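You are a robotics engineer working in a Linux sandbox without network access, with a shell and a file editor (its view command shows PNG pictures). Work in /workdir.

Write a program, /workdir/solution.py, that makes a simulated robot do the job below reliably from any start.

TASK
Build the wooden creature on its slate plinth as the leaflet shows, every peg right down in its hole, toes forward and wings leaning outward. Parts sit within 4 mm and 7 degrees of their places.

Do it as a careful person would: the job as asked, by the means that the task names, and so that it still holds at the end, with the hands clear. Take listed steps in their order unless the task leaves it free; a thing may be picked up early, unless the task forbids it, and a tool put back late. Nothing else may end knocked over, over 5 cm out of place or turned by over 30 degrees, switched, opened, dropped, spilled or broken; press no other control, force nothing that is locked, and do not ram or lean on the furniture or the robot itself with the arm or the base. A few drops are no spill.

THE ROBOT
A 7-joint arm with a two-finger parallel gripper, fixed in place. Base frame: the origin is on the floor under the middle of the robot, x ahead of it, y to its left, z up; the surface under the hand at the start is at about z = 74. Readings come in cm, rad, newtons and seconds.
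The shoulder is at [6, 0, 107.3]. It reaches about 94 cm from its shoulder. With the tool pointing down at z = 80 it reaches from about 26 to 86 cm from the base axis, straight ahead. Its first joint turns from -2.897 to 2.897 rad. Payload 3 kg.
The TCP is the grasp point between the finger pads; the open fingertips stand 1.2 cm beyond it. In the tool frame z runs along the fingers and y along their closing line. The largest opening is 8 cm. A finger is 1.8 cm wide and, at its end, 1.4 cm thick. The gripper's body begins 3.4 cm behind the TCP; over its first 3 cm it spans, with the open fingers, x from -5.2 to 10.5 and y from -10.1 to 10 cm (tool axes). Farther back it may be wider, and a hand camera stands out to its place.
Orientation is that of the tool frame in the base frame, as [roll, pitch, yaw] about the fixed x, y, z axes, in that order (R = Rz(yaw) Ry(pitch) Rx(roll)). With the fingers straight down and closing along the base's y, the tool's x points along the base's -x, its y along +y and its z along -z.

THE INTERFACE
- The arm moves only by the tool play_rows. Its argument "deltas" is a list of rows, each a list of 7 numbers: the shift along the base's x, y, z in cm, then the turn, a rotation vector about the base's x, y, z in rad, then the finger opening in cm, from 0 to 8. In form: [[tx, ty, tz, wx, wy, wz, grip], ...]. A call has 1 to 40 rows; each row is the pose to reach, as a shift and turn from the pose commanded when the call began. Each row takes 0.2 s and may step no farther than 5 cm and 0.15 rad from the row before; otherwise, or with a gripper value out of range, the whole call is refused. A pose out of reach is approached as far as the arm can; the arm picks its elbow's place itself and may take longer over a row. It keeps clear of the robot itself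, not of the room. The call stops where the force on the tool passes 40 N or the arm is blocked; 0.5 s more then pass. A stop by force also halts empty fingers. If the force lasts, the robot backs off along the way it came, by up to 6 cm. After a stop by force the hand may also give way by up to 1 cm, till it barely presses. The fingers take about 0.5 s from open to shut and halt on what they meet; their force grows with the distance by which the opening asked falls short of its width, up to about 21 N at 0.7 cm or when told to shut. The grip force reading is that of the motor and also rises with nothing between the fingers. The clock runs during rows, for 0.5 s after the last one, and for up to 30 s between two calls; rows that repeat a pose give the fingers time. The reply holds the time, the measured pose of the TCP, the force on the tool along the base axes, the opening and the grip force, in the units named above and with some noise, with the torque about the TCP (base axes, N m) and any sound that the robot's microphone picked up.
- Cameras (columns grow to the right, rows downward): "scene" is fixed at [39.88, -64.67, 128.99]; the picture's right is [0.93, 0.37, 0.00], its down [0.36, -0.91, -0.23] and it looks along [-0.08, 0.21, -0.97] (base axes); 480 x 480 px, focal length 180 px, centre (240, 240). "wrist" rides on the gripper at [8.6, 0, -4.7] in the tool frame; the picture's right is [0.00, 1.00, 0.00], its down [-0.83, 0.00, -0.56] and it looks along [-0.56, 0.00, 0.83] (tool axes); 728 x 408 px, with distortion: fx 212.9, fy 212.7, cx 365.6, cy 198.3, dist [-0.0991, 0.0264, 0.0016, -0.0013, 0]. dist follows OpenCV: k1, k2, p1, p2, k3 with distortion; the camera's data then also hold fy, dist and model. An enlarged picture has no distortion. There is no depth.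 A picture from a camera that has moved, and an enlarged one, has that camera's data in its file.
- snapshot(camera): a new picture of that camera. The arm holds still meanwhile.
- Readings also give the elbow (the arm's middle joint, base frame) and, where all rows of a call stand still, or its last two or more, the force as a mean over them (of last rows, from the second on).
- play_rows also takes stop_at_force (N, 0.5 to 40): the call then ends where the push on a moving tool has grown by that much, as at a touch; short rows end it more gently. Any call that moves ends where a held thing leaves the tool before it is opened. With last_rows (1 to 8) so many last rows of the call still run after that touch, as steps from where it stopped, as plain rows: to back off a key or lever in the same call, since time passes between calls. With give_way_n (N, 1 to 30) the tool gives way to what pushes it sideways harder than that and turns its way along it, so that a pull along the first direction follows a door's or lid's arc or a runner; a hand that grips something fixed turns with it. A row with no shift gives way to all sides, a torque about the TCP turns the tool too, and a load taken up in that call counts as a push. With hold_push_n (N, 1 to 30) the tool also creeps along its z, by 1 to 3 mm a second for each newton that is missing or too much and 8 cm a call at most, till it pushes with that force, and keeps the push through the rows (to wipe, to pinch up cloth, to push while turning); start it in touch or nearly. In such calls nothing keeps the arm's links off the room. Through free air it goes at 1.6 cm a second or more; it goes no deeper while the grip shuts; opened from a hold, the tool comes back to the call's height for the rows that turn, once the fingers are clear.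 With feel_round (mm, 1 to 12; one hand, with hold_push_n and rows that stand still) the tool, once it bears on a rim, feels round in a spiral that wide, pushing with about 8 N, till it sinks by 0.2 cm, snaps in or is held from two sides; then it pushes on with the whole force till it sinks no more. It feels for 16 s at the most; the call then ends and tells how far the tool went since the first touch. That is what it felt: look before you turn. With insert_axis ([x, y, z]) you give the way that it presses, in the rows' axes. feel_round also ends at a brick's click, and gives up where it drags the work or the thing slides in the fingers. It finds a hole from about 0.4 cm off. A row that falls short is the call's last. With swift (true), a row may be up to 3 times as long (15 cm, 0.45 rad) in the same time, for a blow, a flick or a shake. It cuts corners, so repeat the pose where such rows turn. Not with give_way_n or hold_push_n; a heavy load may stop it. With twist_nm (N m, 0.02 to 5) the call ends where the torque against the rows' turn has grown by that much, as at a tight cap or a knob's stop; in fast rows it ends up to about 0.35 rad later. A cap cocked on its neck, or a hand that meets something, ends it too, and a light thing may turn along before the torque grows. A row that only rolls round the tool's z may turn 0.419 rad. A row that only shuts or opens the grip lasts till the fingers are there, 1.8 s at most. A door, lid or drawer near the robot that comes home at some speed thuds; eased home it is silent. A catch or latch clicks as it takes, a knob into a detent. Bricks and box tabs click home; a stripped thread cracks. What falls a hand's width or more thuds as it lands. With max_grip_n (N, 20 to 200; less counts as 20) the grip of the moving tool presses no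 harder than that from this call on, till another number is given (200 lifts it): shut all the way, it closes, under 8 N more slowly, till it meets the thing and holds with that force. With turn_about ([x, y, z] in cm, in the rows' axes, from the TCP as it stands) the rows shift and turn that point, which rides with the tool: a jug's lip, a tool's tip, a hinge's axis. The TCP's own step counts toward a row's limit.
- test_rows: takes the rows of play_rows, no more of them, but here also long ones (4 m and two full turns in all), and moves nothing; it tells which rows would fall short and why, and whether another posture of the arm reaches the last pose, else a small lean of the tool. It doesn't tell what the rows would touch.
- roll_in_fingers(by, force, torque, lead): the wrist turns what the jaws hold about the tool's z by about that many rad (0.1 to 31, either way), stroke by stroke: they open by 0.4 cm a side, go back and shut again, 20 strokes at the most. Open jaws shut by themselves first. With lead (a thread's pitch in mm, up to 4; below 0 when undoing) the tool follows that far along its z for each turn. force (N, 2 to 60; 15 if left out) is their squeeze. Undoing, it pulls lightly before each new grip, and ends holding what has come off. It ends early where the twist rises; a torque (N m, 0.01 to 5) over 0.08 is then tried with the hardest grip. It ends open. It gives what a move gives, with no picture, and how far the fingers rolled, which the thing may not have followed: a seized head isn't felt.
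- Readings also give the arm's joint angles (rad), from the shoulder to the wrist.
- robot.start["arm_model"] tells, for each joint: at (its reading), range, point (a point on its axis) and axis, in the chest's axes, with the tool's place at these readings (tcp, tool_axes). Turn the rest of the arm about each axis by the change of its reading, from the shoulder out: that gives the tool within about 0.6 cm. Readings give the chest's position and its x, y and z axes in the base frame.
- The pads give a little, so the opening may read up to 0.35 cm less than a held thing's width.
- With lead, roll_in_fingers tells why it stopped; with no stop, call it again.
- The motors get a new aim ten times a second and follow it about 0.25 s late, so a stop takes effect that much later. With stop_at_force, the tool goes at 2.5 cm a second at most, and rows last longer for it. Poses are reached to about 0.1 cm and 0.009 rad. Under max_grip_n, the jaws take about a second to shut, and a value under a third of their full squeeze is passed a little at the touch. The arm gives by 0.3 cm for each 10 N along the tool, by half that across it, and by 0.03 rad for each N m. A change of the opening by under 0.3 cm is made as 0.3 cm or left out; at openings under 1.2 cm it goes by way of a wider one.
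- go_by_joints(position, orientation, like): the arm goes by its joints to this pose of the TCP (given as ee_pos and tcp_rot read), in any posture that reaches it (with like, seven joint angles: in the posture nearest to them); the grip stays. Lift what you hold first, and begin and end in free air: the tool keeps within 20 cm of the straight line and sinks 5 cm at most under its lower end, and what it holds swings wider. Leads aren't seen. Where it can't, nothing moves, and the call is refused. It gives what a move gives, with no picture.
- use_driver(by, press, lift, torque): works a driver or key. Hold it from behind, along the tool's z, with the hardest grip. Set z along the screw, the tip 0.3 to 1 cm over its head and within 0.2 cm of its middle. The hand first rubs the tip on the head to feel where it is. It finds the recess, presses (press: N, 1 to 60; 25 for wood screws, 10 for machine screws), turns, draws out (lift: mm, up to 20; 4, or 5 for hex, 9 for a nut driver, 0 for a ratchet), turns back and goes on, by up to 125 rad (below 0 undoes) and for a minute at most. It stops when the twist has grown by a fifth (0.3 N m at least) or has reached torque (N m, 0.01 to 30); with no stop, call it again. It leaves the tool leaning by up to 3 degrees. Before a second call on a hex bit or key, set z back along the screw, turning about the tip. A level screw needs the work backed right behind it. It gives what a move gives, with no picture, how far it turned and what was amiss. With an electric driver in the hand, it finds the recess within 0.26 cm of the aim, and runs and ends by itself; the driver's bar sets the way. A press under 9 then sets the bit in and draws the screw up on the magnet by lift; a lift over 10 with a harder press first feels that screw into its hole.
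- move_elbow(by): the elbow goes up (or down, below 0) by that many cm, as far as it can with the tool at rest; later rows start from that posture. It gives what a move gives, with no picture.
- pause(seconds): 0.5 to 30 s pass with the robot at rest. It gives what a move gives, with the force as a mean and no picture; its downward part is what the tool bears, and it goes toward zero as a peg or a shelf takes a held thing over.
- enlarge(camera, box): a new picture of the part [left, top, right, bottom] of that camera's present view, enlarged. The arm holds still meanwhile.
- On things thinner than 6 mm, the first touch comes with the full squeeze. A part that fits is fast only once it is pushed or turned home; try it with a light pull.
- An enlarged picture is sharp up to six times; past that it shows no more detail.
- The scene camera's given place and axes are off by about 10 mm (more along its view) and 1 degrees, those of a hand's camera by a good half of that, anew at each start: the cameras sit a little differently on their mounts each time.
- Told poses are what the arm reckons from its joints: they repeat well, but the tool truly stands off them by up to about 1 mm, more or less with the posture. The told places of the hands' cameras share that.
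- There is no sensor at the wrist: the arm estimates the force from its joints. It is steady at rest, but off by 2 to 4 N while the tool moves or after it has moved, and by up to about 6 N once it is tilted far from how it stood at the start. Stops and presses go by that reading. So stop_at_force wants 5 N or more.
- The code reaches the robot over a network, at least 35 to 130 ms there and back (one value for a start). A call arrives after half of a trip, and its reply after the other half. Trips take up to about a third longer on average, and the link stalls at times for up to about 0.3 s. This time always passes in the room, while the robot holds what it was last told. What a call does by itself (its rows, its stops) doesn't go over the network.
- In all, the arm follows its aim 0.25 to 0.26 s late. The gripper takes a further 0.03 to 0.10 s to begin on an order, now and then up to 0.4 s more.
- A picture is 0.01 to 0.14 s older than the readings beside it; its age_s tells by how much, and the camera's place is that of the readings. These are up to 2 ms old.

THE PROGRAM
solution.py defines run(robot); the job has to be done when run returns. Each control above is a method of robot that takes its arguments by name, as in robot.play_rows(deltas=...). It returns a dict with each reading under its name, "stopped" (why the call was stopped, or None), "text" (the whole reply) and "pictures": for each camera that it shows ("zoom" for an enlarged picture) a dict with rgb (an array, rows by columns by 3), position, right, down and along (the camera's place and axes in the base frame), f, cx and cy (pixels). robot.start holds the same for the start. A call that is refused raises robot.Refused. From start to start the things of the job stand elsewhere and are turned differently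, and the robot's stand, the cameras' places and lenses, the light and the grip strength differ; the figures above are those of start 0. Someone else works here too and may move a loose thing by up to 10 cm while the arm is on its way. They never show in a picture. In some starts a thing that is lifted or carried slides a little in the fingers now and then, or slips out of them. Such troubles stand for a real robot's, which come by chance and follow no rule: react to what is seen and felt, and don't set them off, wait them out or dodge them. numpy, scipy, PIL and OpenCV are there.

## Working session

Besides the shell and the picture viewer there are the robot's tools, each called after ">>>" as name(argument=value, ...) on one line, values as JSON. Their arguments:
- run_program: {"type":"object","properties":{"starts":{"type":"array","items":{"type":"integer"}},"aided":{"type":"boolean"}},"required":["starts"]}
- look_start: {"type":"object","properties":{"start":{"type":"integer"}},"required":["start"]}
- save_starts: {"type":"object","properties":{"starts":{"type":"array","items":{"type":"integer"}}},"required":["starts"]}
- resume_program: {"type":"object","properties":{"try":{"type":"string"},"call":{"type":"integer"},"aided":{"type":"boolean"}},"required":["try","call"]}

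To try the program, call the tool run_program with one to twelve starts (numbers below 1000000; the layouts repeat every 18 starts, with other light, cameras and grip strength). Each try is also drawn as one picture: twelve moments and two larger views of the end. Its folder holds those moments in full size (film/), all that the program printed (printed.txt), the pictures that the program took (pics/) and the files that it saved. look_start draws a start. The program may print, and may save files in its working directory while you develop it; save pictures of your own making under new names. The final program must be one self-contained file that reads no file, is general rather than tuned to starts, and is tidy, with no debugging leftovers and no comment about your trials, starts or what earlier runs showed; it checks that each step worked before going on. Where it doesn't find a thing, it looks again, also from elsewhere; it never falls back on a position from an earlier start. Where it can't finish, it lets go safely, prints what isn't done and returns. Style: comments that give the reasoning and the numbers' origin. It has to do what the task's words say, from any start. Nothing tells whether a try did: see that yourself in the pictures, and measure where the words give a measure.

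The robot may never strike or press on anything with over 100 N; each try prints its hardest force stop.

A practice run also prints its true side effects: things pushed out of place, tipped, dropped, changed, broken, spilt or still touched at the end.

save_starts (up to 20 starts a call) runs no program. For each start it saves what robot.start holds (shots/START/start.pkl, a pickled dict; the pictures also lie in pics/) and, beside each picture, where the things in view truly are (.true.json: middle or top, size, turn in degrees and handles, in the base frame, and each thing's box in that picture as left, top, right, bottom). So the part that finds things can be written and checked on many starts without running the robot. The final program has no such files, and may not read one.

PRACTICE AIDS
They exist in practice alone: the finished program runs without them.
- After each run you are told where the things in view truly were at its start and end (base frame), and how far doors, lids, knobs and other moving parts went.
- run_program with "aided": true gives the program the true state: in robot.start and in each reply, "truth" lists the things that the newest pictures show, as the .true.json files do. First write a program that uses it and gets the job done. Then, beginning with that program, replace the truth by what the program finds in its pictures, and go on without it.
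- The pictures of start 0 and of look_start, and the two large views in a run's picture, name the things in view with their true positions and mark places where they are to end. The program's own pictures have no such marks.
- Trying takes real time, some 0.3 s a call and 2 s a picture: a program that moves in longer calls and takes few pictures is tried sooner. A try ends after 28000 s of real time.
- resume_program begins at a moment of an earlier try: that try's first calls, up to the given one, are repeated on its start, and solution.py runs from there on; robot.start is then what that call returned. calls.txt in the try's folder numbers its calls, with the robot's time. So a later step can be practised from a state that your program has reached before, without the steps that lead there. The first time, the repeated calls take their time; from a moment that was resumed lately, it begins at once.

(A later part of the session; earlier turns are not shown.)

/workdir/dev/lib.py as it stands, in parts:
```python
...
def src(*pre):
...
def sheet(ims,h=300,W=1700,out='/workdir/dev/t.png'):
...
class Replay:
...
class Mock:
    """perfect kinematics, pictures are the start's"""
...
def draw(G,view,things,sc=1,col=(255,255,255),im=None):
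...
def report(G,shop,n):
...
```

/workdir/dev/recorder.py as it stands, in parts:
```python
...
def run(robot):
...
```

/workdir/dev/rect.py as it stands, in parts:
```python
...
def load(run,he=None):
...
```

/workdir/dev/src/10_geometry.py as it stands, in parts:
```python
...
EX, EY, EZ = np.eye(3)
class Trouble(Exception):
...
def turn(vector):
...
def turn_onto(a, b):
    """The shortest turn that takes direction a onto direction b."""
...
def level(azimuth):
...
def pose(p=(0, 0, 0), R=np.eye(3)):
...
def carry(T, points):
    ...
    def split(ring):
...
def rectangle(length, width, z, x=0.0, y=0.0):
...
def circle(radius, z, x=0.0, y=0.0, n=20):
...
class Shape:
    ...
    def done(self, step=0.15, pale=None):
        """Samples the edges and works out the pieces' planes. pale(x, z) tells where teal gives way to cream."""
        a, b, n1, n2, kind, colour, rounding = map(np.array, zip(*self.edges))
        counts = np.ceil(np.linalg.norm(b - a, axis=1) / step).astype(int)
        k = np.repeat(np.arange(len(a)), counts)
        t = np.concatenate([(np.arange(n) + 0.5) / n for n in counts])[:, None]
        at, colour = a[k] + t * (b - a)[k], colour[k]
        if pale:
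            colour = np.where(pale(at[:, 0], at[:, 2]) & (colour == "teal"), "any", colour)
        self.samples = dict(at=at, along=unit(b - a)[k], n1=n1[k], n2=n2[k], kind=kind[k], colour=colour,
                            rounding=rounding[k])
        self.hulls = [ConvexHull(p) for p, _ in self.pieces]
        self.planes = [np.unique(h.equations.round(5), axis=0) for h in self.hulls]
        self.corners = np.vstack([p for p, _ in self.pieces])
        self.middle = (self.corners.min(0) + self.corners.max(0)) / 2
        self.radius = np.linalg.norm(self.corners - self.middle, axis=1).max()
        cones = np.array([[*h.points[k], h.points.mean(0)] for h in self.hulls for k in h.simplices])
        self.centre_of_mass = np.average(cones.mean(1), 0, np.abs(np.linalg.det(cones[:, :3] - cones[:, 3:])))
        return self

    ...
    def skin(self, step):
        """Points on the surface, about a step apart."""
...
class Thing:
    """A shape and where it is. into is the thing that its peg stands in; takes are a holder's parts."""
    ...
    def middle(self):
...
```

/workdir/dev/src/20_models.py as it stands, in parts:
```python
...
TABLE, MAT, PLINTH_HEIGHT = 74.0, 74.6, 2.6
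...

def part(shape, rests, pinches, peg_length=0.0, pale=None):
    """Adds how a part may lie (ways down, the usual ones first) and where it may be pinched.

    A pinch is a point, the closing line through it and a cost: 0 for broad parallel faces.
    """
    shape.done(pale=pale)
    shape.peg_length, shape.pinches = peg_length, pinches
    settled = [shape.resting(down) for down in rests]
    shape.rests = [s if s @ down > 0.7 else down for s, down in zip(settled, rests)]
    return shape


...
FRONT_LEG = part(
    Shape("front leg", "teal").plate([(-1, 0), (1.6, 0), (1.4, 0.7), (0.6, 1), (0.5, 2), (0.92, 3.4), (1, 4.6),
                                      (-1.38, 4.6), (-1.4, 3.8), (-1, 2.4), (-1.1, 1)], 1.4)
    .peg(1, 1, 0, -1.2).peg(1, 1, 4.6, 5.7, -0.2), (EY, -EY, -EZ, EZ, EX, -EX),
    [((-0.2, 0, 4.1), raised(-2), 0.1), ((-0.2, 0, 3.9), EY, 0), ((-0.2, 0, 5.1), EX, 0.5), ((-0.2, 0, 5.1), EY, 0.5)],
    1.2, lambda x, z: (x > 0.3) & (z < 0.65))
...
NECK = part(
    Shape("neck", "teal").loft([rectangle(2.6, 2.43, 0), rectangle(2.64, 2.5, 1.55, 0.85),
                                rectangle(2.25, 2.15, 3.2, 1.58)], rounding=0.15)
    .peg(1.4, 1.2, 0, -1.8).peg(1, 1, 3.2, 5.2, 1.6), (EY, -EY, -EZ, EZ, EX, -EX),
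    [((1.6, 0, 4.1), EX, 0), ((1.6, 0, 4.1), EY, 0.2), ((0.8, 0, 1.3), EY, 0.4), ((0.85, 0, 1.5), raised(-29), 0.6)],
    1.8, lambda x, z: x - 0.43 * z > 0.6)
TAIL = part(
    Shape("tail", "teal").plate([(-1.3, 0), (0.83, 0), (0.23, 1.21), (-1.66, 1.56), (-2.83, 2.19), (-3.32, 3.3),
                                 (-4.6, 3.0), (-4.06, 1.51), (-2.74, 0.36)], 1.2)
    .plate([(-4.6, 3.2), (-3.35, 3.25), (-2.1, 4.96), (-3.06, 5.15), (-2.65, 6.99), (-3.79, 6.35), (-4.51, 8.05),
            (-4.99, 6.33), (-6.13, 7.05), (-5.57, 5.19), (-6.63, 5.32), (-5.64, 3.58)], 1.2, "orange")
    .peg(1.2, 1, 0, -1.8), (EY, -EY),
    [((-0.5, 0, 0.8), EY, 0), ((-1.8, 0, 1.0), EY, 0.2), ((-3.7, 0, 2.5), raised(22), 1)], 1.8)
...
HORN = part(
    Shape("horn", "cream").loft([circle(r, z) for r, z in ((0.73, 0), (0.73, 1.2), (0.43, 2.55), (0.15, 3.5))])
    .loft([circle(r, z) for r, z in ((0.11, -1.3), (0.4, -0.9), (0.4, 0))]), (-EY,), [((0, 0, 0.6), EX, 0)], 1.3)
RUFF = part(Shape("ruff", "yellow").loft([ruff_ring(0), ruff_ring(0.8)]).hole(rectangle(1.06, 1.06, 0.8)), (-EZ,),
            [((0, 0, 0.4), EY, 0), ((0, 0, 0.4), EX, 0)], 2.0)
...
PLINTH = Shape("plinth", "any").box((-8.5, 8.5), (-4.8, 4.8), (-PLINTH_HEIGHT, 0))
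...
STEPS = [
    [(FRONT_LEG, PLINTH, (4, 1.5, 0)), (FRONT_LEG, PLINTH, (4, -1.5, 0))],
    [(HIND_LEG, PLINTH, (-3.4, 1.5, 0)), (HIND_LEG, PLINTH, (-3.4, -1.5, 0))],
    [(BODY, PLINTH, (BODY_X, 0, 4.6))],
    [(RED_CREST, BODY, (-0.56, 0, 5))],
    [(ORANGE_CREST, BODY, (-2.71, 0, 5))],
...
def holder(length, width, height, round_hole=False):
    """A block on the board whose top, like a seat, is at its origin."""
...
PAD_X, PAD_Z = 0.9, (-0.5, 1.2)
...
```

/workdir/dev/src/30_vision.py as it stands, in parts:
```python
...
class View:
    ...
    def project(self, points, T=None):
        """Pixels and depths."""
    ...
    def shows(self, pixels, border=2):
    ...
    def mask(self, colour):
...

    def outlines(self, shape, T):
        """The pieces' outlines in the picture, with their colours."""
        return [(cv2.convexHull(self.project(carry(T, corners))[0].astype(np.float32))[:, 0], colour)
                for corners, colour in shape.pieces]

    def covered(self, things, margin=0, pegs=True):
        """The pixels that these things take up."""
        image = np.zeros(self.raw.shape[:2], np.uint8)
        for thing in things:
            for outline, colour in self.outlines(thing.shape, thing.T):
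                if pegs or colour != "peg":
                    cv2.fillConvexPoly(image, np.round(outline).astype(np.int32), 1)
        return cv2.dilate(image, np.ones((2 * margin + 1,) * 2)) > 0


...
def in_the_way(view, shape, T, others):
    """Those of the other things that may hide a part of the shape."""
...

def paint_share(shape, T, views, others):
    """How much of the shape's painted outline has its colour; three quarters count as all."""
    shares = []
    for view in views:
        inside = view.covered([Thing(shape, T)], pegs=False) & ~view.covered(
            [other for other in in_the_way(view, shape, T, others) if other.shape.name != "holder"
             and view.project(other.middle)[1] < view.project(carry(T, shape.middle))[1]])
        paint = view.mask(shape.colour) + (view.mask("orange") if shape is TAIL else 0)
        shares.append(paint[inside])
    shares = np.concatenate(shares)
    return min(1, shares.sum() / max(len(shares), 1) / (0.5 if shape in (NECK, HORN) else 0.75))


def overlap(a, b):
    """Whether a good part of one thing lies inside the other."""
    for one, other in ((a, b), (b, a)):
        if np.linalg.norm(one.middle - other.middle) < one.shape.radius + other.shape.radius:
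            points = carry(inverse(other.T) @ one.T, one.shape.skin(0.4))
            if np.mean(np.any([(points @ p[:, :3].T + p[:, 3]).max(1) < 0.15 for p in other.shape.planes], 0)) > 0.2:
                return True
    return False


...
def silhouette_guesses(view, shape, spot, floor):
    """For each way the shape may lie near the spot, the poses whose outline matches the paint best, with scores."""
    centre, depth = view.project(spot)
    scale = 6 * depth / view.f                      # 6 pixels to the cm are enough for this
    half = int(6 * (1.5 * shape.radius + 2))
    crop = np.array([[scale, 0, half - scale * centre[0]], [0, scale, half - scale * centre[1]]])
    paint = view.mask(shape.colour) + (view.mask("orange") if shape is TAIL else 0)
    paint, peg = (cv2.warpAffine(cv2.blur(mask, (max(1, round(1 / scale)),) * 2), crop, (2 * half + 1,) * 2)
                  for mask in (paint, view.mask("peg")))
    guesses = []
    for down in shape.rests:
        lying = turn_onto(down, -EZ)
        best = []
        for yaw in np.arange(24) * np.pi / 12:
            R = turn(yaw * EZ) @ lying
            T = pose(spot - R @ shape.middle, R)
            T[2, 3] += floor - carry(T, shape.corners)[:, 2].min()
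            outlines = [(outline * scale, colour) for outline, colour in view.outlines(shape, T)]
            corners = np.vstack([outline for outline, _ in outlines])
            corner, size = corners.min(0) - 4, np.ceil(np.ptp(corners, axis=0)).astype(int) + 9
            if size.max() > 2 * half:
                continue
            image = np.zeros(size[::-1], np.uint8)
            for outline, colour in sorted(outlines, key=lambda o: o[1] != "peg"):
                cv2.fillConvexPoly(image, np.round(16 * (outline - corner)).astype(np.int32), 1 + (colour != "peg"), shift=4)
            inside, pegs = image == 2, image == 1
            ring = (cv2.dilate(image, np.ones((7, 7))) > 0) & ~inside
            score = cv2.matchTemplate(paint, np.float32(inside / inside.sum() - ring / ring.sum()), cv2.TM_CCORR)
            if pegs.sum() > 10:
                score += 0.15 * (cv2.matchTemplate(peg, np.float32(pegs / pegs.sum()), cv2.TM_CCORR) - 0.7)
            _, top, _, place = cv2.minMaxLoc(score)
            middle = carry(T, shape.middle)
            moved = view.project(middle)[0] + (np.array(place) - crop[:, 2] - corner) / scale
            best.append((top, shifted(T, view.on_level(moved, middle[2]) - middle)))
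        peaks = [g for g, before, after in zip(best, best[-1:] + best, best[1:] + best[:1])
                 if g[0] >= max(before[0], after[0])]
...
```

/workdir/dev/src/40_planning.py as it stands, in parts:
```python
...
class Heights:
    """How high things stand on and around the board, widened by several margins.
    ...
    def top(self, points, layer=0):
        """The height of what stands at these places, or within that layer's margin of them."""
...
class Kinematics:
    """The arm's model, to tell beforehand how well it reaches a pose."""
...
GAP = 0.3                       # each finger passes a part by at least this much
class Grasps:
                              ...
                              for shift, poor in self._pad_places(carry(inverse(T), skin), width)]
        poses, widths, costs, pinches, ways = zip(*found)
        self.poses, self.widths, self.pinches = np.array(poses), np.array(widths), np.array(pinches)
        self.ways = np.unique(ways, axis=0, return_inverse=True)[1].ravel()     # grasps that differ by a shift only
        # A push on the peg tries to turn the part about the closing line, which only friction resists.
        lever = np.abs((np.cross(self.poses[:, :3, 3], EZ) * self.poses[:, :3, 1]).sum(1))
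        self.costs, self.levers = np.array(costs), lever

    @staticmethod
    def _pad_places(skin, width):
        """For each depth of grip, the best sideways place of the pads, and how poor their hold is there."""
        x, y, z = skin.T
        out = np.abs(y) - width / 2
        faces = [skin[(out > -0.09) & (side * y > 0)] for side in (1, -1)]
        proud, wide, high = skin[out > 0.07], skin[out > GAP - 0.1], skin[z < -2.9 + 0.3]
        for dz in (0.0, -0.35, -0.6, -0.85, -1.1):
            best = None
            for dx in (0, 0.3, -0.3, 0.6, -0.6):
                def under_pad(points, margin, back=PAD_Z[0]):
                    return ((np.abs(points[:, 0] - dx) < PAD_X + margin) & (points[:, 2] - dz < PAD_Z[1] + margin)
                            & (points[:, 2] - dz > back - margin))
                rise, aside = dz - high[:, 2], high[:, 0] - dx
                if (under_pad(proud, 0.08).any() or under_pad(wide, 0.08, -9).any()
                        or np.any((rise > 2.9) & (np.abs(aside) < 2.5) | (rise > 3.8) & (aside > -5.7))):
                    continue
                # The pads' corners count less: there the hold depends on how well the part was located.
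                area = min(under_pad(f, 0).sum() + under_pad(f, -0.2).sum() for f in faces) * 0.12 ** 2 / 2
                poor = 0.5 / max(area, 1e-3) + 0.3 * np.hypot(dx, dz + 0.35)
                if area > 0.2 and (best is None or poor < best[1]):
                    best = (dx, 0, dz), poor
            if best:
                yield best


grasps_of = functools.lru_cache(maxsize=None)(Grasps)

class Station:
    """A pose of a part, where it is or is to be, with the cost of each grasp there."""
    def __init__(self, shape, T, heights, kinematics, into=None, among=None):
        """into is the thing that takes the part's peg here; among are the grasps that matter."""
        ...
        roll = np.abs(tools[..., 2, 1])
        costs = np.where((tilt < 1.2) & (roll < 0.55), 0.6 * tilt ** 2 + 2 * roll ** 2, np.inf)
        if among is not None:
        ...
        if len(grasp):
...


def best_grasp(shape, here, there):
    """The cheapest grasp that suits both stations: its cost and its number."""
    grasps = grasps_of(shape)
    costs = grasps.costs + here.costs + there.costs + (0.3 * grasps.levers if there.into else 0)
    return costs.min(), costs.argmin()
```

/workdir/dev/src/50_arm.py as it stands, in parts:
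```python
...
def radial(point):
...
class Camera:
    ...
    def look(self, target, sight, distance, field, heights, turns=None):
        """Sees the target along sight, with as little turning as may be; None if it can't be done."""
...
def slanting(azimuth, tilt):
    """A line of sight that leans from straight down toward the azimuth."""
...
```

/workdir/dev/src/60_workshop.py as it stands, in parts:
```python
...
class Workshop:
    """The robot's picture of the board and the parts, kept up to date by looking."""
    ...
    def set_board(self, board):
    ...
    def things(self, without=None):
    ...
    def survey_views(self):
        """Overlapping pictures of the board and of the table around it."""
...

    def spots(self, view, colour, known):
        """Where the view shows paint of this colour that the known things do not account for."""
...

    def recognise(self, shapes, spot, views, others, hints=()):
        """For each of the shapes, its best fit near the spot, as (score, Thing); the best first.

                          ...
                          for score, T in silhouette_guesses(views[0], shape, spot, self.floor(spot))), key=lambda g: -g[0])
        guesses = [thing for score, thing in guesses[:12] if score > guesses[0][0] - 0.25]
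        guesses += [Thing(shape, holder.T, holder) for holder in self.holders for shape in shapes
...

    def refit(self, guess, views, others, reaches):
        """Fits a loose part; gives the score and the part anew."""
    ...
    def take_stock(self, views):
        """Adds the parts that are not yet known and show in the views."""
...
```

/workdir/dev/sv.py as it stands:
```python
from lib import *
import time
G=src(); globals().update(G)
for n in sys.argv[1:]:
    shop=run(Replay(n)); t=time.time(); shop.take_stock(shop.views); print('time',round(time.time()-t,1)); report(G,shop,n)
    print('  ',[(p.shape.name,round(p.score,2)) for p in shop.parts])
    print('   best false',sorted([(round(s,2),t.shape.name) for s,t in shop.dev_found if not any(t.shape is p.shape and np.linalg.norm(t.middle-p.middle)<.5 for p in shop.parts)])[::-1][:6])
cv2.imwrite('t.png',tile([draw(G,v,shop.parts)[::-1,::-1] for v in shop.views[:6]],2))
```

View /workdir/dev/t.png

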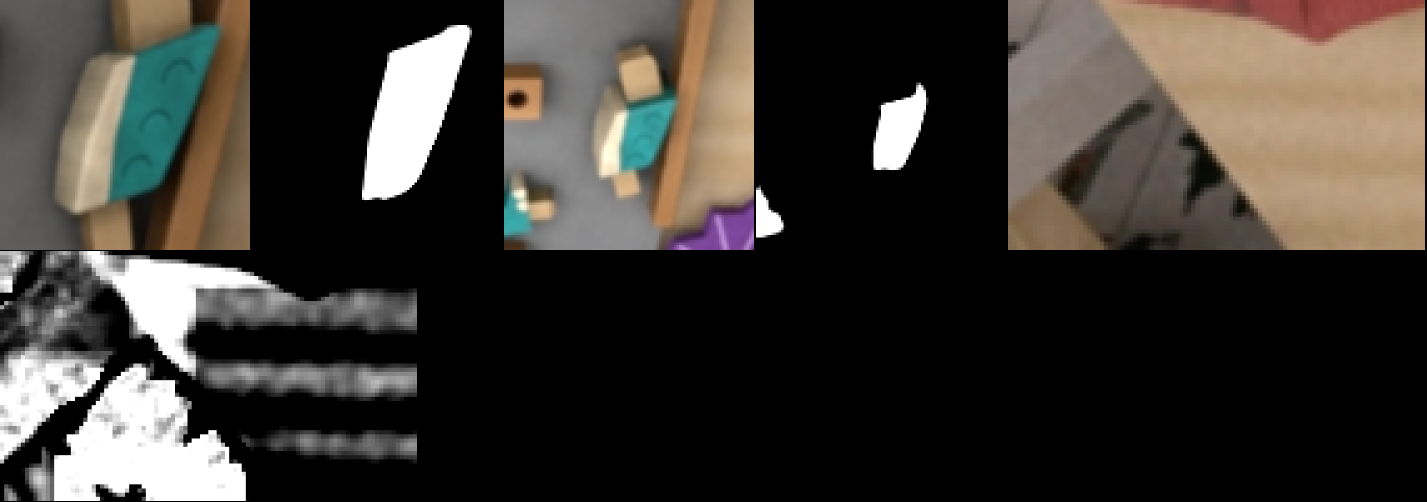

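```bash
cd /workdir/dev && python - <<'E'
p='src/30_vision.py'; s=open(p).read()
a=s.index("def paint_share"); b=s.index("def overlap")
s=s[:a]+'''def paint_share(shape, T, views, others):
    """How well the shape's paint fills its outline (three quarters count as all) and ends there."""
    within, around = [], []
    for view in views:
        depth = view.project(carry(T, shape.middle))[1]
        near = [other for other in in_the_way(view, shape, T, others) if other.shape.name != "holder"]
        hidden = view.covered([other for other in near if view.project(other.middle)[1] < depth])
        whole = [view.covered([Thing(shape, T), *near * beside], int(margin * view.f / depth) + 1)
                 for beside, margin in ((0, 0.7), (1, 0.1))]
        within.append(view.paint(shape)[view.covered([Thing(shape, T)], pegs=False) & ~hidden])
        around.append(view.paint(shape)[whole[0] & ~whole[1]])
    within, around = (np.concatenate([*shares, [0]]).mean() for shares in (within, around))
    return min(1, within / (0.55 if shape is HORN else 0.75)) * (1 - around)


'''+s[b:]
s=s.replace('''    paint = view.mask(shape.colour) + (view.mask("orange") if shape is TAIL else 0)
''','')
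s=s.replace('for mask in (paint, view.mask("peg"))','for mask in (view.paint(shape), view.mask("peg"))')
s=s.replace('''    def outlines(self, shape, T):''','''    def paint(self, shape):
        second = {TAIL: "orange", NECK: "cream"}.get(shape)
        return np.maximum(self.mask(shape.colour), self.mask(second)) if second else self.mask(shape.colour)

    def outlines(self, shape, T):''')
open(p,'w').write(s)
E
sed -i 's/round(p.score,2)/round(float(p.score),2)/; s/round(s,2)/round(float(s),2)/' sv.py; python sv.py 12:3 12:0 12:1
```

```text
time 9.4
   horn [74.  47.2 74.8] score 0.59 | cream horn 0.15 tilt 93 90 
12:3 lacking []
   [('head', 0.94), ('hind leg', 0.85), ('body', 0.84), ('front leg', 0.83), ('front leg', 0.83), ('tail', 0.81), ('neck', 0.77), ('hind leg', 0.7), ('right wing', 0.88), ('left wing', 0.86), ('red crest', 0.89), ('orange crest', 0.96), ('ruff', 0.95), ('horn', 0.72), ('horn', 0.59)]
   best false [(0.83, 'right wing'), (0.69, 'left wing'), (0.48, 'front leg'), (0.46, 'horn'), (0.46, 'front leg'), (0.42, 'horn')]
time 9.2
12:0 lacking ['neck']
   [('head', 1.0), ('body', 0.94), ('front leg', 0.91), ('front leg', 0.87), ('tail', 0.84), ('hind leg', 0.82), ('hind leg', 0.77), ('right wing', 0.97), ('left wing', 0.75), ('red crest', 0.82), ('orange crest', 0.97), ('ruff', 0.97), ('horn', 0.89), ('horn', 0.69)]
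   best false [(0.78, 'left wing'), (0.69, 'right wing'), (0.53, 'horn'), (0.53, 'horn'), (0.39, 'horn'), (0.38, 'front leg')]
time 8.7
12:1 lacking []
   [('neck', 0.9), ('body', 0.9), ('head', 0.9), ('front leg', 0.84), ('front leg', 0.76), ('hind leg', 0.76), ('tail', 0.74), ('hind leg', 0.74), ('left wing', 0.95), ('right wing', 0.8), ('red crest', 0.77), ('orange crest', 0.92), ('ruff', 0.87), ('horn', 0.9), ('horn', 0.75)]
   best false [(0.78, 'right wing'), (0.7, 'left wing'), (0.44, 'front leg'), (0.43, 'front leg'), (0.35, 'front leg'), (0.33, 'hind leg')]
```

```bash
cd /workdir/dev && cat > sv2.py <<'E'
from lib import *
G=src(); globals().update(G)
shop=run(Replay('12:0')); ims=[]
for P in np.array([[73.5,-19.3,75.6],[74.2,-20.3,75.6],[73.5,-20.5,75.8]]):
    print(shop.furniture.top(P))
    r=shop.recognise([NECK],P,shop.views,shop.things()); print([(round(s,2),t.shape.name,t.middle.round(1),t.T[:3,2]) for s,t in r])
    vs=[v for v in shop.views if v.shows(v.project(P)[0])]
    print([(round(float(s),2),T[:3,2].round(1)) for s,T in silhouette_guesses(vs[0],NECK,P,MAT)])
    for v in vs:
        u=v.project(P)[0]; x,y=u.astype(int); sl=np.s_[max(y-80,0)*2:y*2+160,max(x-80,0)*2:x*2+160]
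        ims+=[draw(G,v,[r[0][1]],2)[sl]]
sheet(ims,280,1700)
E
python sv2.py
```

```text
74.57378587521427
[(np.float64(0.29), 'neck', array([ 73.2, -20.6,  76.4]), array([-0.688, -0.672, -0.275]))]
[(0.58, array([1. , 0.3, 0. ])), (0.57, array([-1. , -0.3,  0. ])), (0.56, array([ 0.9, -0.5,  0. ])), (0.64, array([-0.3, -1. ,  0. ])), (0.64, array([0.3, 1. , 0. ])), (0.61, array([0., 0., 1.])), (0.6, array([0., 0., 1.])), (0.57, array([0., 0., 1.])), (0.6, array([-0., -0., -1.])), (0.6, array([-0.,  0., -1.])), (0.54, array([ 0., -0., -1.])), (0.63, array([0.5, 0.8, 0.4])), (0.63, array([-0.2,  0.9,  0.4])), (0.56, array([ 0.6, -0.6,  0.4])), (0.64, array([-0.4, -0.8, -0.4])), (0.63, array([ 0.2, -0.9, -0.4])), (0.56, array([-0.6,  0.6, -0.4]))]
74.57378587521427
[(np.float64(0.85), 'neck', array([ 73.5, -20.4,  75.8]), array([ 0.891, -0.454, -0.013]))]
[(0.6, array([ 0.9, -0.5,  0. ])), (0.58, array([-1. , -0.3,  0. ])), (0.58, array([1. , 0.3, 0. ])), (0.66, array([-0.5, -0.9,  0. ])), (0.64, array([0.5, 0.9, 0. ])), (0.64, array([0., 0., 1.])), (0.6, array([0., 0., 1.])), (0.57, array([0., 0., 1.])), (0.63, array([-0.,  0., -1.])), (0.62, array([-0., -0., -1.])), (0.56, array([-0., -0., -1.])), (0.65, array([0.5, 0.8, 0.4])), (0.63, array([-0.2,  0.9,  0.4])), (0.57, array([ 0.6, -0.6,  0.4])), (0.64, array([-0.4, -0.8, -0.4])), (0.63, array([ 0.2, -0.9, -0.4])), (0.57, array([-0.6,  0.6, -0.4]))]
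74.57378587521427
[(np.float64(0.85), 'neck', array([ 73.5, -20.4,  75.8]), array([ 0.891, -0.454, -0.013]))]
[(0.6, array([ 0.9, -0.5,  0. ])), (0.59, array([1. , 0.3, 0. ])), (0.59, array([-1. , -0.3,  0. ])), (0.65, array([-0.3, -1. ,  0. ])), (0.65, array([0.5, 0.9, 0. ])), (0.64, array([0., 0., 1.])), (0.59, array([0., 0., 1.])), (0.56, array([0., 0., 1.])), (0.62, array([-0.,  0., -1.])), (0.59, array([-0., -0., -1.])), (0.52, array([-0., -0., -1.])), (0.65, array([-0.2,  0.9,  0.4])), (0.63, array([0.5, 0.8, 0.4])), (0.57, array([ 0.6, -0.6,  0.4])), (0.63, array([-0.4, -0.8, -0.4])), (0.63, array([ 0.2, -0.9, -0.4])), (0.57, array([-0.4,  0.8, -0.4]))]
```

View /workdir/dev/t.png

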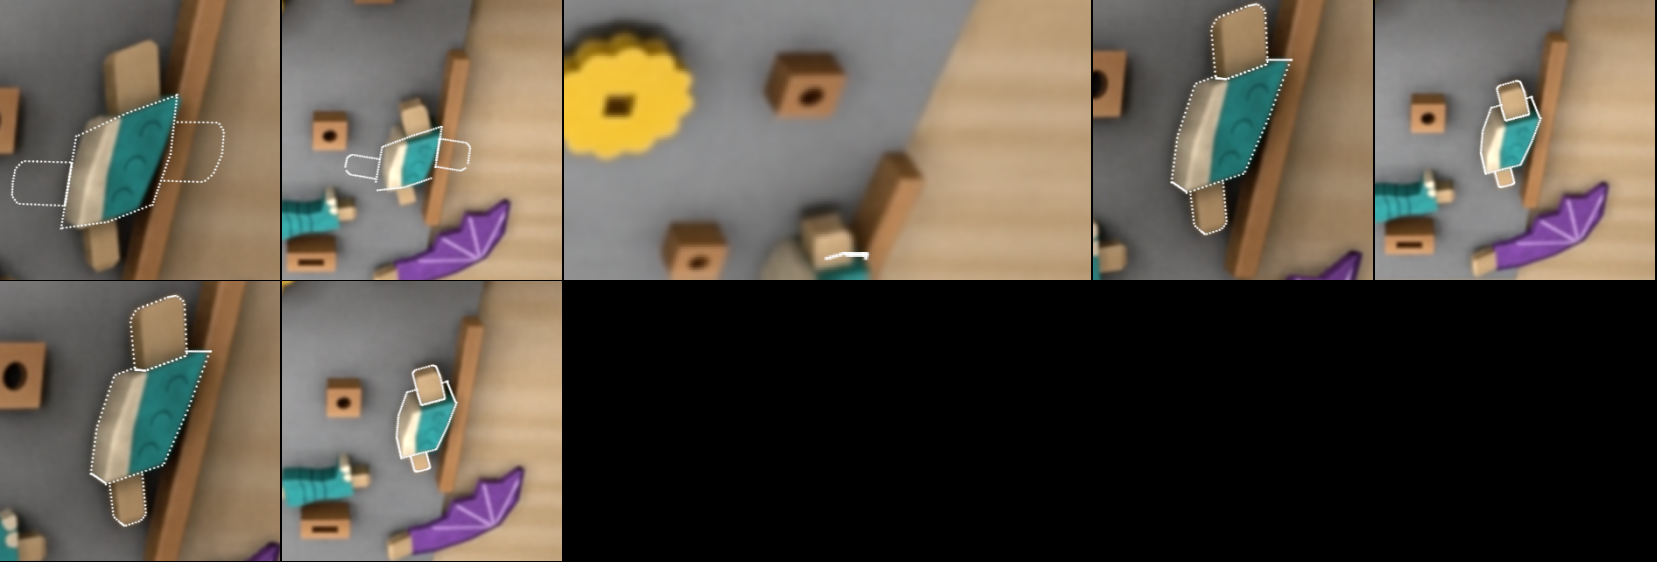

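```bash
cd /workdir/dev && python - <<'E'
p='src/10_geometry.py'; s=open(p).read()
s=s.replace('''        self.middle = (self.corners.min(0)''','''        self.patches = self.pieces
        self.middle = (self.corners.min(0)''')
open(p,'w').write(s)
p='src/20_models.py'; s=open(p).read()
s=s.replace('''    1.8, lambda x, z: x - 0.43 * z > 0.6)
''','''    1.8, lambda x, z: x - 0.43 * z > 0.6)
# The neck's cream front takes up a third of it, too much to be passed over when its colours are drawn.
NECK.patches = NECK.pieces[1:] + [(np.vstack([rectangle(1.95, 2.43, 0, -0.32), rectangle(1.9, 2.5, 1.55, 0.45),
                                              rectangle(1.6, 2.15, 3.2, 1.25)]), "teal"),
                                  (np.vstack([rectangle(0.65, 2.43, 0, 0.98), rectangle(0.75, 2.5, 1.55, 1.8),
                                              rectangle(0.65, 2.15, 3.2, 2.38)]), "pale")]
''')
open(p,'w').write(s)
p='src/30_vision.py'; s=open(p).read()
s=s.replace('''        second = {TAIL: "orange", NECK: "cream"}.get(shape)
        return np.maximum(self.mask(shape.colour), self.mask(second)) if second else self.mask(shape.colour)
''','''        return self.mask(shape.colour) + (self.mask("orange") if shape is TAIL else 0)
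''')
s=s.replace('''        """The pieces' outlines in the picture, with their colours."""
        return [(cv2.convexHull(self.project(carry(T, corners))[0].astype(np.float32))[:, 0], colour)
                for corners, colour in shape.pieces]
''','''        """The outlines of the shape's colours in the picture, the far ones first."""
        seen = sorted(((*self.project(carry(T, corners)), colour) for corners, colour in shape.patches),
                      key=lambda patch: -patch[1].mean())
        return [(cv2.convexHull(pixels.astype(np.float32))[:, 0], colour) for pixels, _, colour in seen]
''')
s=s.replace('''                if pegs or colour != "peg":''','''                if pegs or colour not in ("peg", "pale"):''').replace("margin=0, pegs=True):","margin=0, bare=True):").replace("if pegs or colour not in","if bare or colour not in").replace("pegs=False","bare=False")
s=s.replace('''"""The pixels that these things take up."""''','''"""The pixels that these things take up; without bare, only those with the things' main paint."""''')
s=s.replace('''            for outline, colour in sorted(outlines, key=lambda o: o[1] != "peg"):
                cv2.fillConvexPoly(image, np.round(16 * (outline - corner)).astype(np.int32), 1 + (colour != "peg"), shift=4)
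            inside, pegs = image == 2, image == 1
''','''            for outline, colour in outlines:
                cv2.fillConvexPoly(image, np.round(16 * (outline - corner)).astype(np.int32),
                                   {"peg": 1, "pale": 3}.get(colour, 2), shift=4)
            inside, pegs = image == 2, image == 1
''')
open(p,'w').write(s)
p='src/60_workshop.py'; s=open(p).read()
a=s.index("        guesses = [thing for score, thing in guesses[:12]"); b=s.index("    def refit")
s=s[:a]+'''        hints = [*hints, *(Thing(shape, holder.T, holder) for holder in self.holders for shape in shapes if shape in
                           holder.takes and np.linalg.norm(carry(holder.T, shape.middle)[:2] - spot[:2]) < 6)]
        best = {}
        for k, (promise, guess) in enumerate([(1, hint) for hint in hints] + guesses[:24]):
            so_far = max([0, *(score for score, _ in best.values())])
            if promise < 0.3 or so_far > 0.65 and (k > len(hints) + 6 or promise < guesses[0][0] - 0.2):
                break
            score, thing = self.refit(guess, views, others, (0.7, 0.4, 0.25, 0.15))
            if score > best.get(guess.shape, (0,))[0]:
                best[guess.shape] = score, thing
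        return sorted(best.values(), key=lambda b: -b[0])

'''+s[b:]
open(p,'w').write(s)
E
python sv.py 12:3 12:0 12:1; python sv2.py | head -3
```

```text
time 11.2
   horn [74.  47.2 74.8] score 0.59 | cream horn 0.15 tilt 93 90 
12:3 lacking []
   [('head', 0.94), ('hind leg', 0.85), ('body', 0.84), ('front leg', 0.83), ('front leg', 0.83), ('tail', 0.81), ('hind leg', 0.7), ('neck', 0.63), ('right wing', 0.88), ('left wing', 0.86), ('red crest', 0.89), ('orange crest', 0.96), ('ruff', 0.95), ('horn', 0.72), ('horn', 0.59)]
   best false [(0.83, 'right wing'), (0.69, 'left wing'), (0.46, 'horn'), (0.45, 'front leg'), (0.28, 'neck'), (0.27, 'neck')]
time 8.9
12:0 lacking []
   [('head', 1.0), ('body', 0.94), ('front leg', 0.91), ('front leg', 0.87), ('tail', 0.84), ('hind leg', 0.82), ('hind leg', 0.77), ('neck', 0.61), ('right wing', 0.97), ('left wing', 0.75), ('red crest', 0.82), ('orange crest', 0.97), ('ruff', 0.97), ('horn', 0.89), ('horn', 0.69)]
   best false [(0.78, 'left wing'), (0.68, 'right wing'), (0.45, 'front leg'), (0.39, 'front leg'), (0.29, 'horn'), (0.29, 'horn')]
time 8.5
12:1 lacking []
   [('neck', 0.92), ('body', 0.9), ('head', 0.9), ('front leg', 0.84), ('front leg', 0.76), ('hind leg', 0.76), ('tail', 0.74), ('hind leg', 0.74), ('left wing', 0.95), ('right wing', 0.8), ('red crest', 0.77), ('orange crest', 0.92), ('ruff', 0.87), ('horn', 0.9), ('horn', 0.75)]
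   best false [(0.78, 'right wing'), (0.7, 'left wing'), (0.45, 'front leg'), (0.44, 'front leg'), (0.37, 'neck'), (0.29, 'horn')]
74.57378587521427
[(np.float64(0.61), 'neck', array([ 73.5, -20.4,  75.8]), array([ 0.89 , -0.456, -0.008]))]
[(0.87, array([-0.9,  0.5,  0. ])), (0.7, array([ 0.7, -0.7,  0. ])), (0.6, array([ 1. , -0.3,  0. ])), (0.81, array([-0.3,  1. ,  0. ])), (0.6, array([-0.3, -1. ,  0. ])), (0.48, array([0.9, 0.5, 0. ])), (0.73, array([0., 0., 1.])), (0.61, array([0., 0., 1.])), (0.56, array([0., 0., 1.])), (0.7, array([-0., -0., -1.])), (0.66, array([-0.,  0., -1.])), (0.55, array([ 0.,  0., -1.])), (0.54, array([0.2, 0.9, 0.4])), (0.53, array([ 0.8, -0.5,  0.4])), (0.48, array([-0. , -0.9,  0.4])), (0.94, array([-0.6, -0.6, -0.4])), (0.82, array([ 0.4, -0.8, -0.4])), (0.77, array([ 0.6,  0.6, -0.4]))]/workdir/dev/src/30_vision.py:360: RuntimeWarning: invalid value encountered in divide
  score = cv2.matchTemplate(paint, np.float32(inside / inside.sum() - ring / ring.sum()), cv2.TM_CCORR)
```

```bash
cd /workdir/dev && python - <<'E'
p='src/30_vision.py'; s=open(p).read()
s=s.replace('''                if bare or colour not in ("peg", "pale"):
                    cv2.fillConvexPoly(image, np.round(outline).astype(np.int32), 1)''','''                cv2.fillConvexPoly(image, np.round(outline).astype(np.int32), int(bare or colour not in ("peg", "pale")))''')
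s=s.replace('''            ring = (cv2.dilate(image, np.ones((7, 7))) > 0) & ~inside
''','''            if inside.sum() < 20:
                continue
            ring = (cv2.dilate(image, np.ones((7, 7))) > 0) & ~inside
''')
open(p,'w').write(s)
E
python sv.py 12:3 12:0 | grep -v false; python sv2.py | head -2
```

```text
time 9.3
   horn [74.  47.2 74.8] score 0.59 | cream horn 0.15 tilt 93 90 
12:3 lacking []
   [('head', 0.94), ('hind leg', 0.89), ('hind leg', 0.85), ('body', 0.84), ('front leg', 0.83), ('front leg', 0.83), ('tail', 0.81), ('neck', 0.79), ('right wing', 0.88), ('left wing', 0.86), ('red crest', 0.89), ('orange crest', 0.96), ('ruff', 0.95), ('horn', 0.72), ('horn', 0.59)]
time 9.7
12:0 lacking []
   [('head', 1.0), ('body', 0.94), ('front leg', 0.91), ('front leg', 0.87), ('hind leg', 0.86), ('hind leg', 0.84), ('tail', 0.84), ('neck', 0.69), ('right wing', 0.97), ('left wing', 0.75), ('red crest', 0.82), ('orange crest', 0.97), ('ruff', 0.97), ('horn', 0.89), ('horn', 0.69)]
74.57378587521427
[(np.float64(0.69), 'neck', array([ 73.5, -20.4,  75.8]), array([ 0.89 , -0.456, -0.008]))]
```

```bash
cd /workdir/dev && python - <<'E'
p='src/40_planning.py'; s=open(p).read()
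s=s.replace('''def best_grasp(shape, here, there):
    """The cheapest grasp that suits both stations: its cost and its number."""
    grasps = grasps_of(shape)
    costs = grasps.costs + here.costs + there.costs + (0.3 * grasps.levers if there.into else 0)
    return costs.min(), costs.argmin()
''','''def best_grasp(shape, here, there):
    """The cheapest grasp that suits both stations: its cost, with that of one more move, and its number."""
    grasps = grasps_of(shape)
    costs = 2.5 + grasps.costs + here.costs + there.costs + (0.4 * grasps.levers if there.into else 0)
    return costs.min(), costs.argmin()


def best_route(shape, here, goal, stops):
    """The cheapest way to the goal, straight or by way of stops: its cost, its first grasp and its first station."""
    rest = {stop: best_grasp(shape, stop, goal)[0] for stop in stops}
    for _ in range(2):
        rest = {stop: min([rest[stop]] + [best_grasp(shape, stop, on)[0] + rest[on] for on in stops if rest[on] < rest[stop]])
                for stop in stops}
    rest[goal] = 0
    moves = [(*best_grasp(shape, here, there), there) for there in rest]
    return min(((cost + rest[there], grasp, there) for cost, grasp, there in moves), key=lambda move: move[0])
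''')
open(p,'w').write(s)
p='src/60_workshop.py'; s=open(p).read()
s=s.replace('''    def spots(self, view, colour, known):''','''    def close_views(self, target, field, count=3):
        """Pictures of a place from well apart, out of those that the arm can get."""
        heights, views = self.heights(), []
        sights = [(1.45, 0.55), (0, 0.75), (-1.45, 0.55), (0.7, 0.7), (-0.7, 0.7), (0, 0.2), (2.6, 0.4), (-2.6, 0.4)]
        if (target - self.arm.T[:3, 3]) @ level(radial(target) + np.pi / 2) < 0:
            sights[0], sights[2] = sights[2], sights[0]
        for azimuth, tilt in sights:
            if len(views) < count:
                views += filter(None, [self.camera.look(target, slanting(radial(target) + azimuth, tilt),
                                                        max(14, 1.7 * field + 3), field, heights)])
        return views

    def spots(self, view, colour, known):''')
open(p,'w').write(s)
E
cat > src/70_routes.py <<'E'


# ---------------------------------------------------------------------------- how a part gets to its seat

class Router:
    """Plans the moves of parts for the workshop as it stands."""

    def __init__(self, shop):
        self.shop, self.kinematics = shop, shop.arm.kinematics

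    def holders(self, thing, heights):
        """The part in each free holder of its kind, either way round."""
        shape, taken = thing.shape, [other.into for other in self.shop.parts if other is not thing]
        turns = {HORN: 1, RUFF: 1, FRONT_LEG: 4}.get(shape, 2)
        others = Heights(self.shop.board, [other for other in self.shop.parts if other is not thing])
        places = [(holder, holder.T @ pose(R=turn(2 * np.pi * k / turns * EZ))) for holder in self.shop.holders
                  if shape in holder.takes and holder not in taken for k in range(turns)]
        return [Station(shape, T, heights, self.kinematics, holder) for holder, T in places
                if others.room([T], shape.skin(0.4))[0] >= 0.5]

    def free_spot(self, thing, heights):
        """A place on the bare table, in easy reach, with as much room around it as may be."""
        x, y = np.meshgrid(np.arange(-36, 37.0, 2), np.arange(-18, 30.0, 2))
        spots = carry(self.shop.board, np.c_[x.ravel(), y.ravel(), 0 * x.ravel()])
        floor, room = self.shop.floor(spots), np.zeros(len(spots))
        for radius in np.arange(1, 15.0):
            rim = spots[:, None] + circle(radius, 0, n=24)
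            rise = heights.top(rim, 3) - floor[:, None]
            # Under the part the top has to be level; farther out, things may be as high as the hand's underside.
            free = np.abs(rise) < 0.2 if radius < thing.shape.radius + 1.5 else rise < 0.35 * radius - 1
            room += free.all(1) & (room == radius - 1)
        away = np.abs(np.linalg.norm(spots[:, :2] - Kinematics.SHOULDER[:2], axis=1) - 50)
        best = np.argmax(room - 0.02 * away ** 2 - 0.02 * np.linalg.norm(spots - thing.middle, axis=1)
                         - 99 * (room < thing.shape.radius + 1))
        return np.r_[spots[best, :2], floor[best]]

    def table(self, thing, heights):
        """The part laid on a free spot, in each of its steady poses and turned eight ways."""
        shape, spot, stations = thing.shape, self.free_spot(thing, heights), []
        for down in shape.rests[:shape.steady]:
            for yaw in np.arange(8) * np.pi / 4:
                R = turn((radial(spot) + yaw) * EZ) @ turn_onto(down, -EZ)
                T = pose(spot - R @ shape.middle, R)
                T[2, 3] += spot[2] - carry(T, shape.corners)[:, 2].min()
                stations.append(Station(shape, T, heights, self.kinematics))
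        return stations

    def plan(self, thing, goal, into, heights, thorough=True):
        """Cost, first grasp, and the stations that this move is from and to."""
        shape = thing.shape
        here, there = Station(shape, thing.T, heights, self.kinematics), Station(shape, goal, heights, self.kinematics, into)
        stops, route = [], best_route(shape, here, there, [])
        for worth_trying, more in ((7, self.holders), (12 if thorough else np.inf, self.table)):
            if route[0] > worth_trying and np.isfinite(here.costs.min() + there.costs.min()):
                stops += more(thing, heights)
                route = best_route(shape, here, there, stops)
        return (*route[:2], here, route[2])
E
python - <<'E'
p='/workdir/dev/src/20_models.py'; s=open(p).read()
s=s.replace('''def part(shape, rests, pinches, peg_length=0.0, pale=None):
    """Adds how a part may lie (ways down, the usual ones first) and where it may be pinched.
''','''def part(shape, rests, pinches, peg_length=0.0, pale=None):
    """Adds how a part may lie (ways down, the steady ones first) and where it may be pinched.
''')
s=s.replace('''    settled = [shape''','''    shape.steady = 4 if shape.name in ("body", "head") else 2
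    settled = [shape''')
open(p,'w').write(s)
E
cat > mk.py <<'E'
# mk.py RUN:START ... : recognise parts in recorded surveys and store them
from lib import *
G=src(); globals().update(G)
for n in sys.argv[1:]:
    r=Replay(n); shop=Workshop(r); v=shop.survey_views(); shop.take_stock(v); report(G,shop,n)
    pickle.dump(dict(board=shop.board,start=n.split(':')[1],parts=[(p.shape.name,p.T,shop.holders.index(p.into) if p.into else None) for p in shop.parts]),open(f'lay_{int(n.split(":")[1])%18}.pkl','wb'))
E
cat >> lib.py <<'E'
def mockshop(G,k):
    d=pickle.load(open(f'/workdir/dev/lay_{k}.pkl','rb')); W=G['Workshop']; w=W.__new__(W); w.arm=G['Arm'](Mock(k,G)); w.camera=G['Camera'](w.arm); w.set_board(d['board'])
    S={s.name:s for s in G['KIT']}; w.parts=[G['Thing'](S[n],T,None if h is None else w.holders[h]) for n,T,h in d['parts']]; return w
E
cat > rt.py <<'E'
from lib import *
import time
G=src(); globals().update(G)
for k in sys.argv[1:]:
    w=mockshop(G,int(k)); R=Router(w); built={PLINTH:w.plinth}
    for step in STEPS:
        for shape,bearer,place in step:
            goal=built[bearer].T@pose(place); thing=[p for p in w.parts if p.shape is shape and not p.seat][0]; out=[]; t=time.time()
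            for move in range(4):
                cost,g,here,there=R.plan(thing,goal,built[bearer],w.heights(thing))
                if not np.isfinite(cost): out.append(f'NONE here {np.isfinite(here.costs).sum()}'); break
                gr=grasps_of(shape); tilt=lambda s:round(np.degrees(np.arccos(-s.tools[g][2,2])))
                out.append(f"{cost:.1f} p{gr.pinches[g]} g{gr.costs[g]:.1f} lev{gr.levers[g]:.1f} t{tilt(here)}/{tilt(there)} c{here.costs[g]:.1f}/{there.costs[g]:.1f} -> {there.into.shape.name if there.into else 'table'}")
                thing.T,thing.into=there.T,there.into
                if there.into is built[bearer]: break
            thing.T,thing.seat,thing.into=goal,1,None; built[shape]=thing
            print(k,shape.name,' | '.join(out),f'{time.time()-t:.0f}s')
E
python mk.py 12:3 12:0 12:1; python rt.py 3
```

```text
   horn [74.  47.2 74.8] score 0.59 | cream horn 0.15 tilt 93 90 
12:3 lacking []
12:0 lacking []
   front leg [82.3 42.  75.5] score 0.65 | slim front leg 0.71 tilt 79 88 BAD
12:1 lacking []
3 front leg 8.7 p0 g0.8 lev1.1 t8/7 c0.2/0.2 -> table | 5.0 p0 g0.8 lev1.1 t38/53 c0.7/0.6 -> plinth 3s
3 front leg 8.4 p0 g0.8 lev1.1 t23/68 c0.5/1.1 -> holder | 3.0 p0 g0.4 lev0.0 t2/2 c0.1/0.1 -> plinth 1s
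3 hind leg 2.9 p2 g0.2 lev0.2 t0/0 c0.1/0.1 -> plinth 1s
3 hind leg 3.9 p3 g1.1 lev0.0 t0/0 c0.2/0.1 -> plinth 0s
3 body 2.9 p0 g0.2 lev0.1 t0/0 c0.1/0.1 -> plinth 1s
3 red crest 3.1 p0 g0.3 lev0.1 t0/0 c0.1/0.1 -> body 1s
3 orange crest 3.5 p0 g0.4 lev0.1 t0/0 c0.2/0.4 -> body 1s
3 tail 4.3 p0 g0.7 lev0.0 t31/30 c0.4/0.6 -> body 1s
3 neck 4.5 p0 g0.5 lev0.7 t23/68 c0.3/0.9 -> body 1s
3 left wing 17.5 p2 g1.8 lev0.8 t24/24 c1.2/0.5 -> table | 11.5 p3 g2.4 lev0.0 t9/68 c0.4/2.7 -> holder | 3.4 p0 g0.3 lev0.2 t16/16 c0.3/0.3 -> body 3s
3 right wing 6.7 p3 g1.8 lev2.0 t37/60 c0.8/0.8 -> body 1s
3 ruff 3.3 p0 g0.5 lev0.0 t0/0 c0.2/0.1 -> neck 1s
3 head 3.0 p0 g0.2 lev0.3 t1/0 c0.1/0.1 -> neck 1s
3 horn NONE here 36 3s
3 horn NONE here 8 2s
```

```bash
cd /workdir/dev && python - <<'E'
p='src/40_planning.py'; s=open(p).read()
a=s.index("    @staticmethod\n    def _pad_places"); b=s.index("grasps_of = ")
s=s[:a]+'''    @staticmethod
    def _pad_places(skin, width):
        """Places of the pads about a pinch, with how poor their hold is there."""
        x, y, z = skin.T
        out = np.abs(y) - width / 2
        faces = [skin[(out > -0.09) & (side * y > 0)] for side in (1, -1)]
        proud, wide, high = skin[out > 0.07], skin[out > GAP - 0.1], skin[z < -2.9 + 0.3]
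        for dx, dz in itertools.product((0, 0.25, -0.25, 0.5, -0.5, 0.75, -0.75), (0.0, -0.35, -0.6, -0.8, -1.0)):
            def under_pad(points, margin, back=PAD_Z[0]):
                return ((np.abs(points[:, 0] - dx) < PAD_X + margin) & (points[:, 2] - dz < PAD_Z[1] + margin)
                        & (points[:, 2] - dz > back - margin))
            rise, aside = dz - high[:, 2], high[:, 0] - dx
            if (under_pad(proud, 0.08).any() or under_pad(wide, 0.08, -9).any()
                    or np.any((rise > 2.9) & (np.abs(aside) < 2.5) | (rise > 3.8) & (aside > -5.7))):
                continue
            # The pads' corners count less: there the hold depends on how well the part was located.
            area = min(under_pad(f, 0).sum() + under_pad(f, -0.2).sum() for f in faces) * 0.12 ** 2 / 2
            if area > 0.2:
                yield (dx, 0, dz), 0.5 / area + 0.3 * np.hypot(dx, dz + 0.35)


'''+s[b:]
s=s.replace("(tilt < 1.2) & (roll < 0.55)","(tilt < 1.6) & (roll < 0.55)")
open(p,'w').write(s)
E
time python rt.py 3
```

```text
3 front leg 8.6 p0 g0.7 lev1.0 t8/7 c0.2/0.2 -> table | 5.0 p0 g0.8 lev1.1 t38/53 c0.7/0.6 -> plinth 9s
3 front leg 8.5 p0 g0.8 lev1.1 t23/68 c0.5/1.1 -> holder | 3.0 p0 g0.4 lev0.0 t2/2 c0.1/0.1 -> plinth 6s
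3 hind leg 2.9 p2 g0.2 lev0.2 t0/0 c0.1/0.1 -> plinth 3s
3 hind leg 3.8 p3 g1.0 lev0.0 t0/0 c0.2/0.1 -> plinth 2s
3 body 2.9 p0 g0.2 lev0.1 t0/0 c0.1/0.1 -> plinth 2s
3 red crest 3.1 p0 g0.3 lev0.1 t0/0 c0.1/0.1 -> body 2s
3 orange crest 3.5 p0 g0.4 lev0.3 t0/0 c0.2/0.2 -> body 1s
3 tail 4.2 p0 g0.7 lev0.4 t31/30 c0.4/0.4 -> body 1s
3 neck 4.5 p0 g0.5 lev0.6 t23/68 c0.3/0.9 -> body 2s
3 left wing 14.4 p2 g2.7 lev1.0 t24/24 c1.2/0.3 -> table | 7.7 p3 g1.9 lev0.1 t6/83 c1.0/2.3 -> body 6s
3 right wing 6.7 p3 g1.8 lev1.9 t37/60 c0.8/0.8 -> body 1s
3 ruff 3.3 p0 g0.5 lev0.0 t0/0 c0.2/0.1 -> neck 2s
3 head 3.0 p0 g0.3 lev0.1 t1/0 c0.1/0.1 -> neck 2s
3 horn 6.4 p0 g0.8 lev0.8 t5/90 c0.4/2.4 -> head 5s
3 horn 11.7 p0 g1.3 lev1.1 t14/16 c0.5/0.5 -> table | 6.8 p0 g1.0 lev0.9 t10/83 c1.0/1.9 -> head 17s
real	1m0.416s
user	0m53.567s
sys	0m6.920s
```

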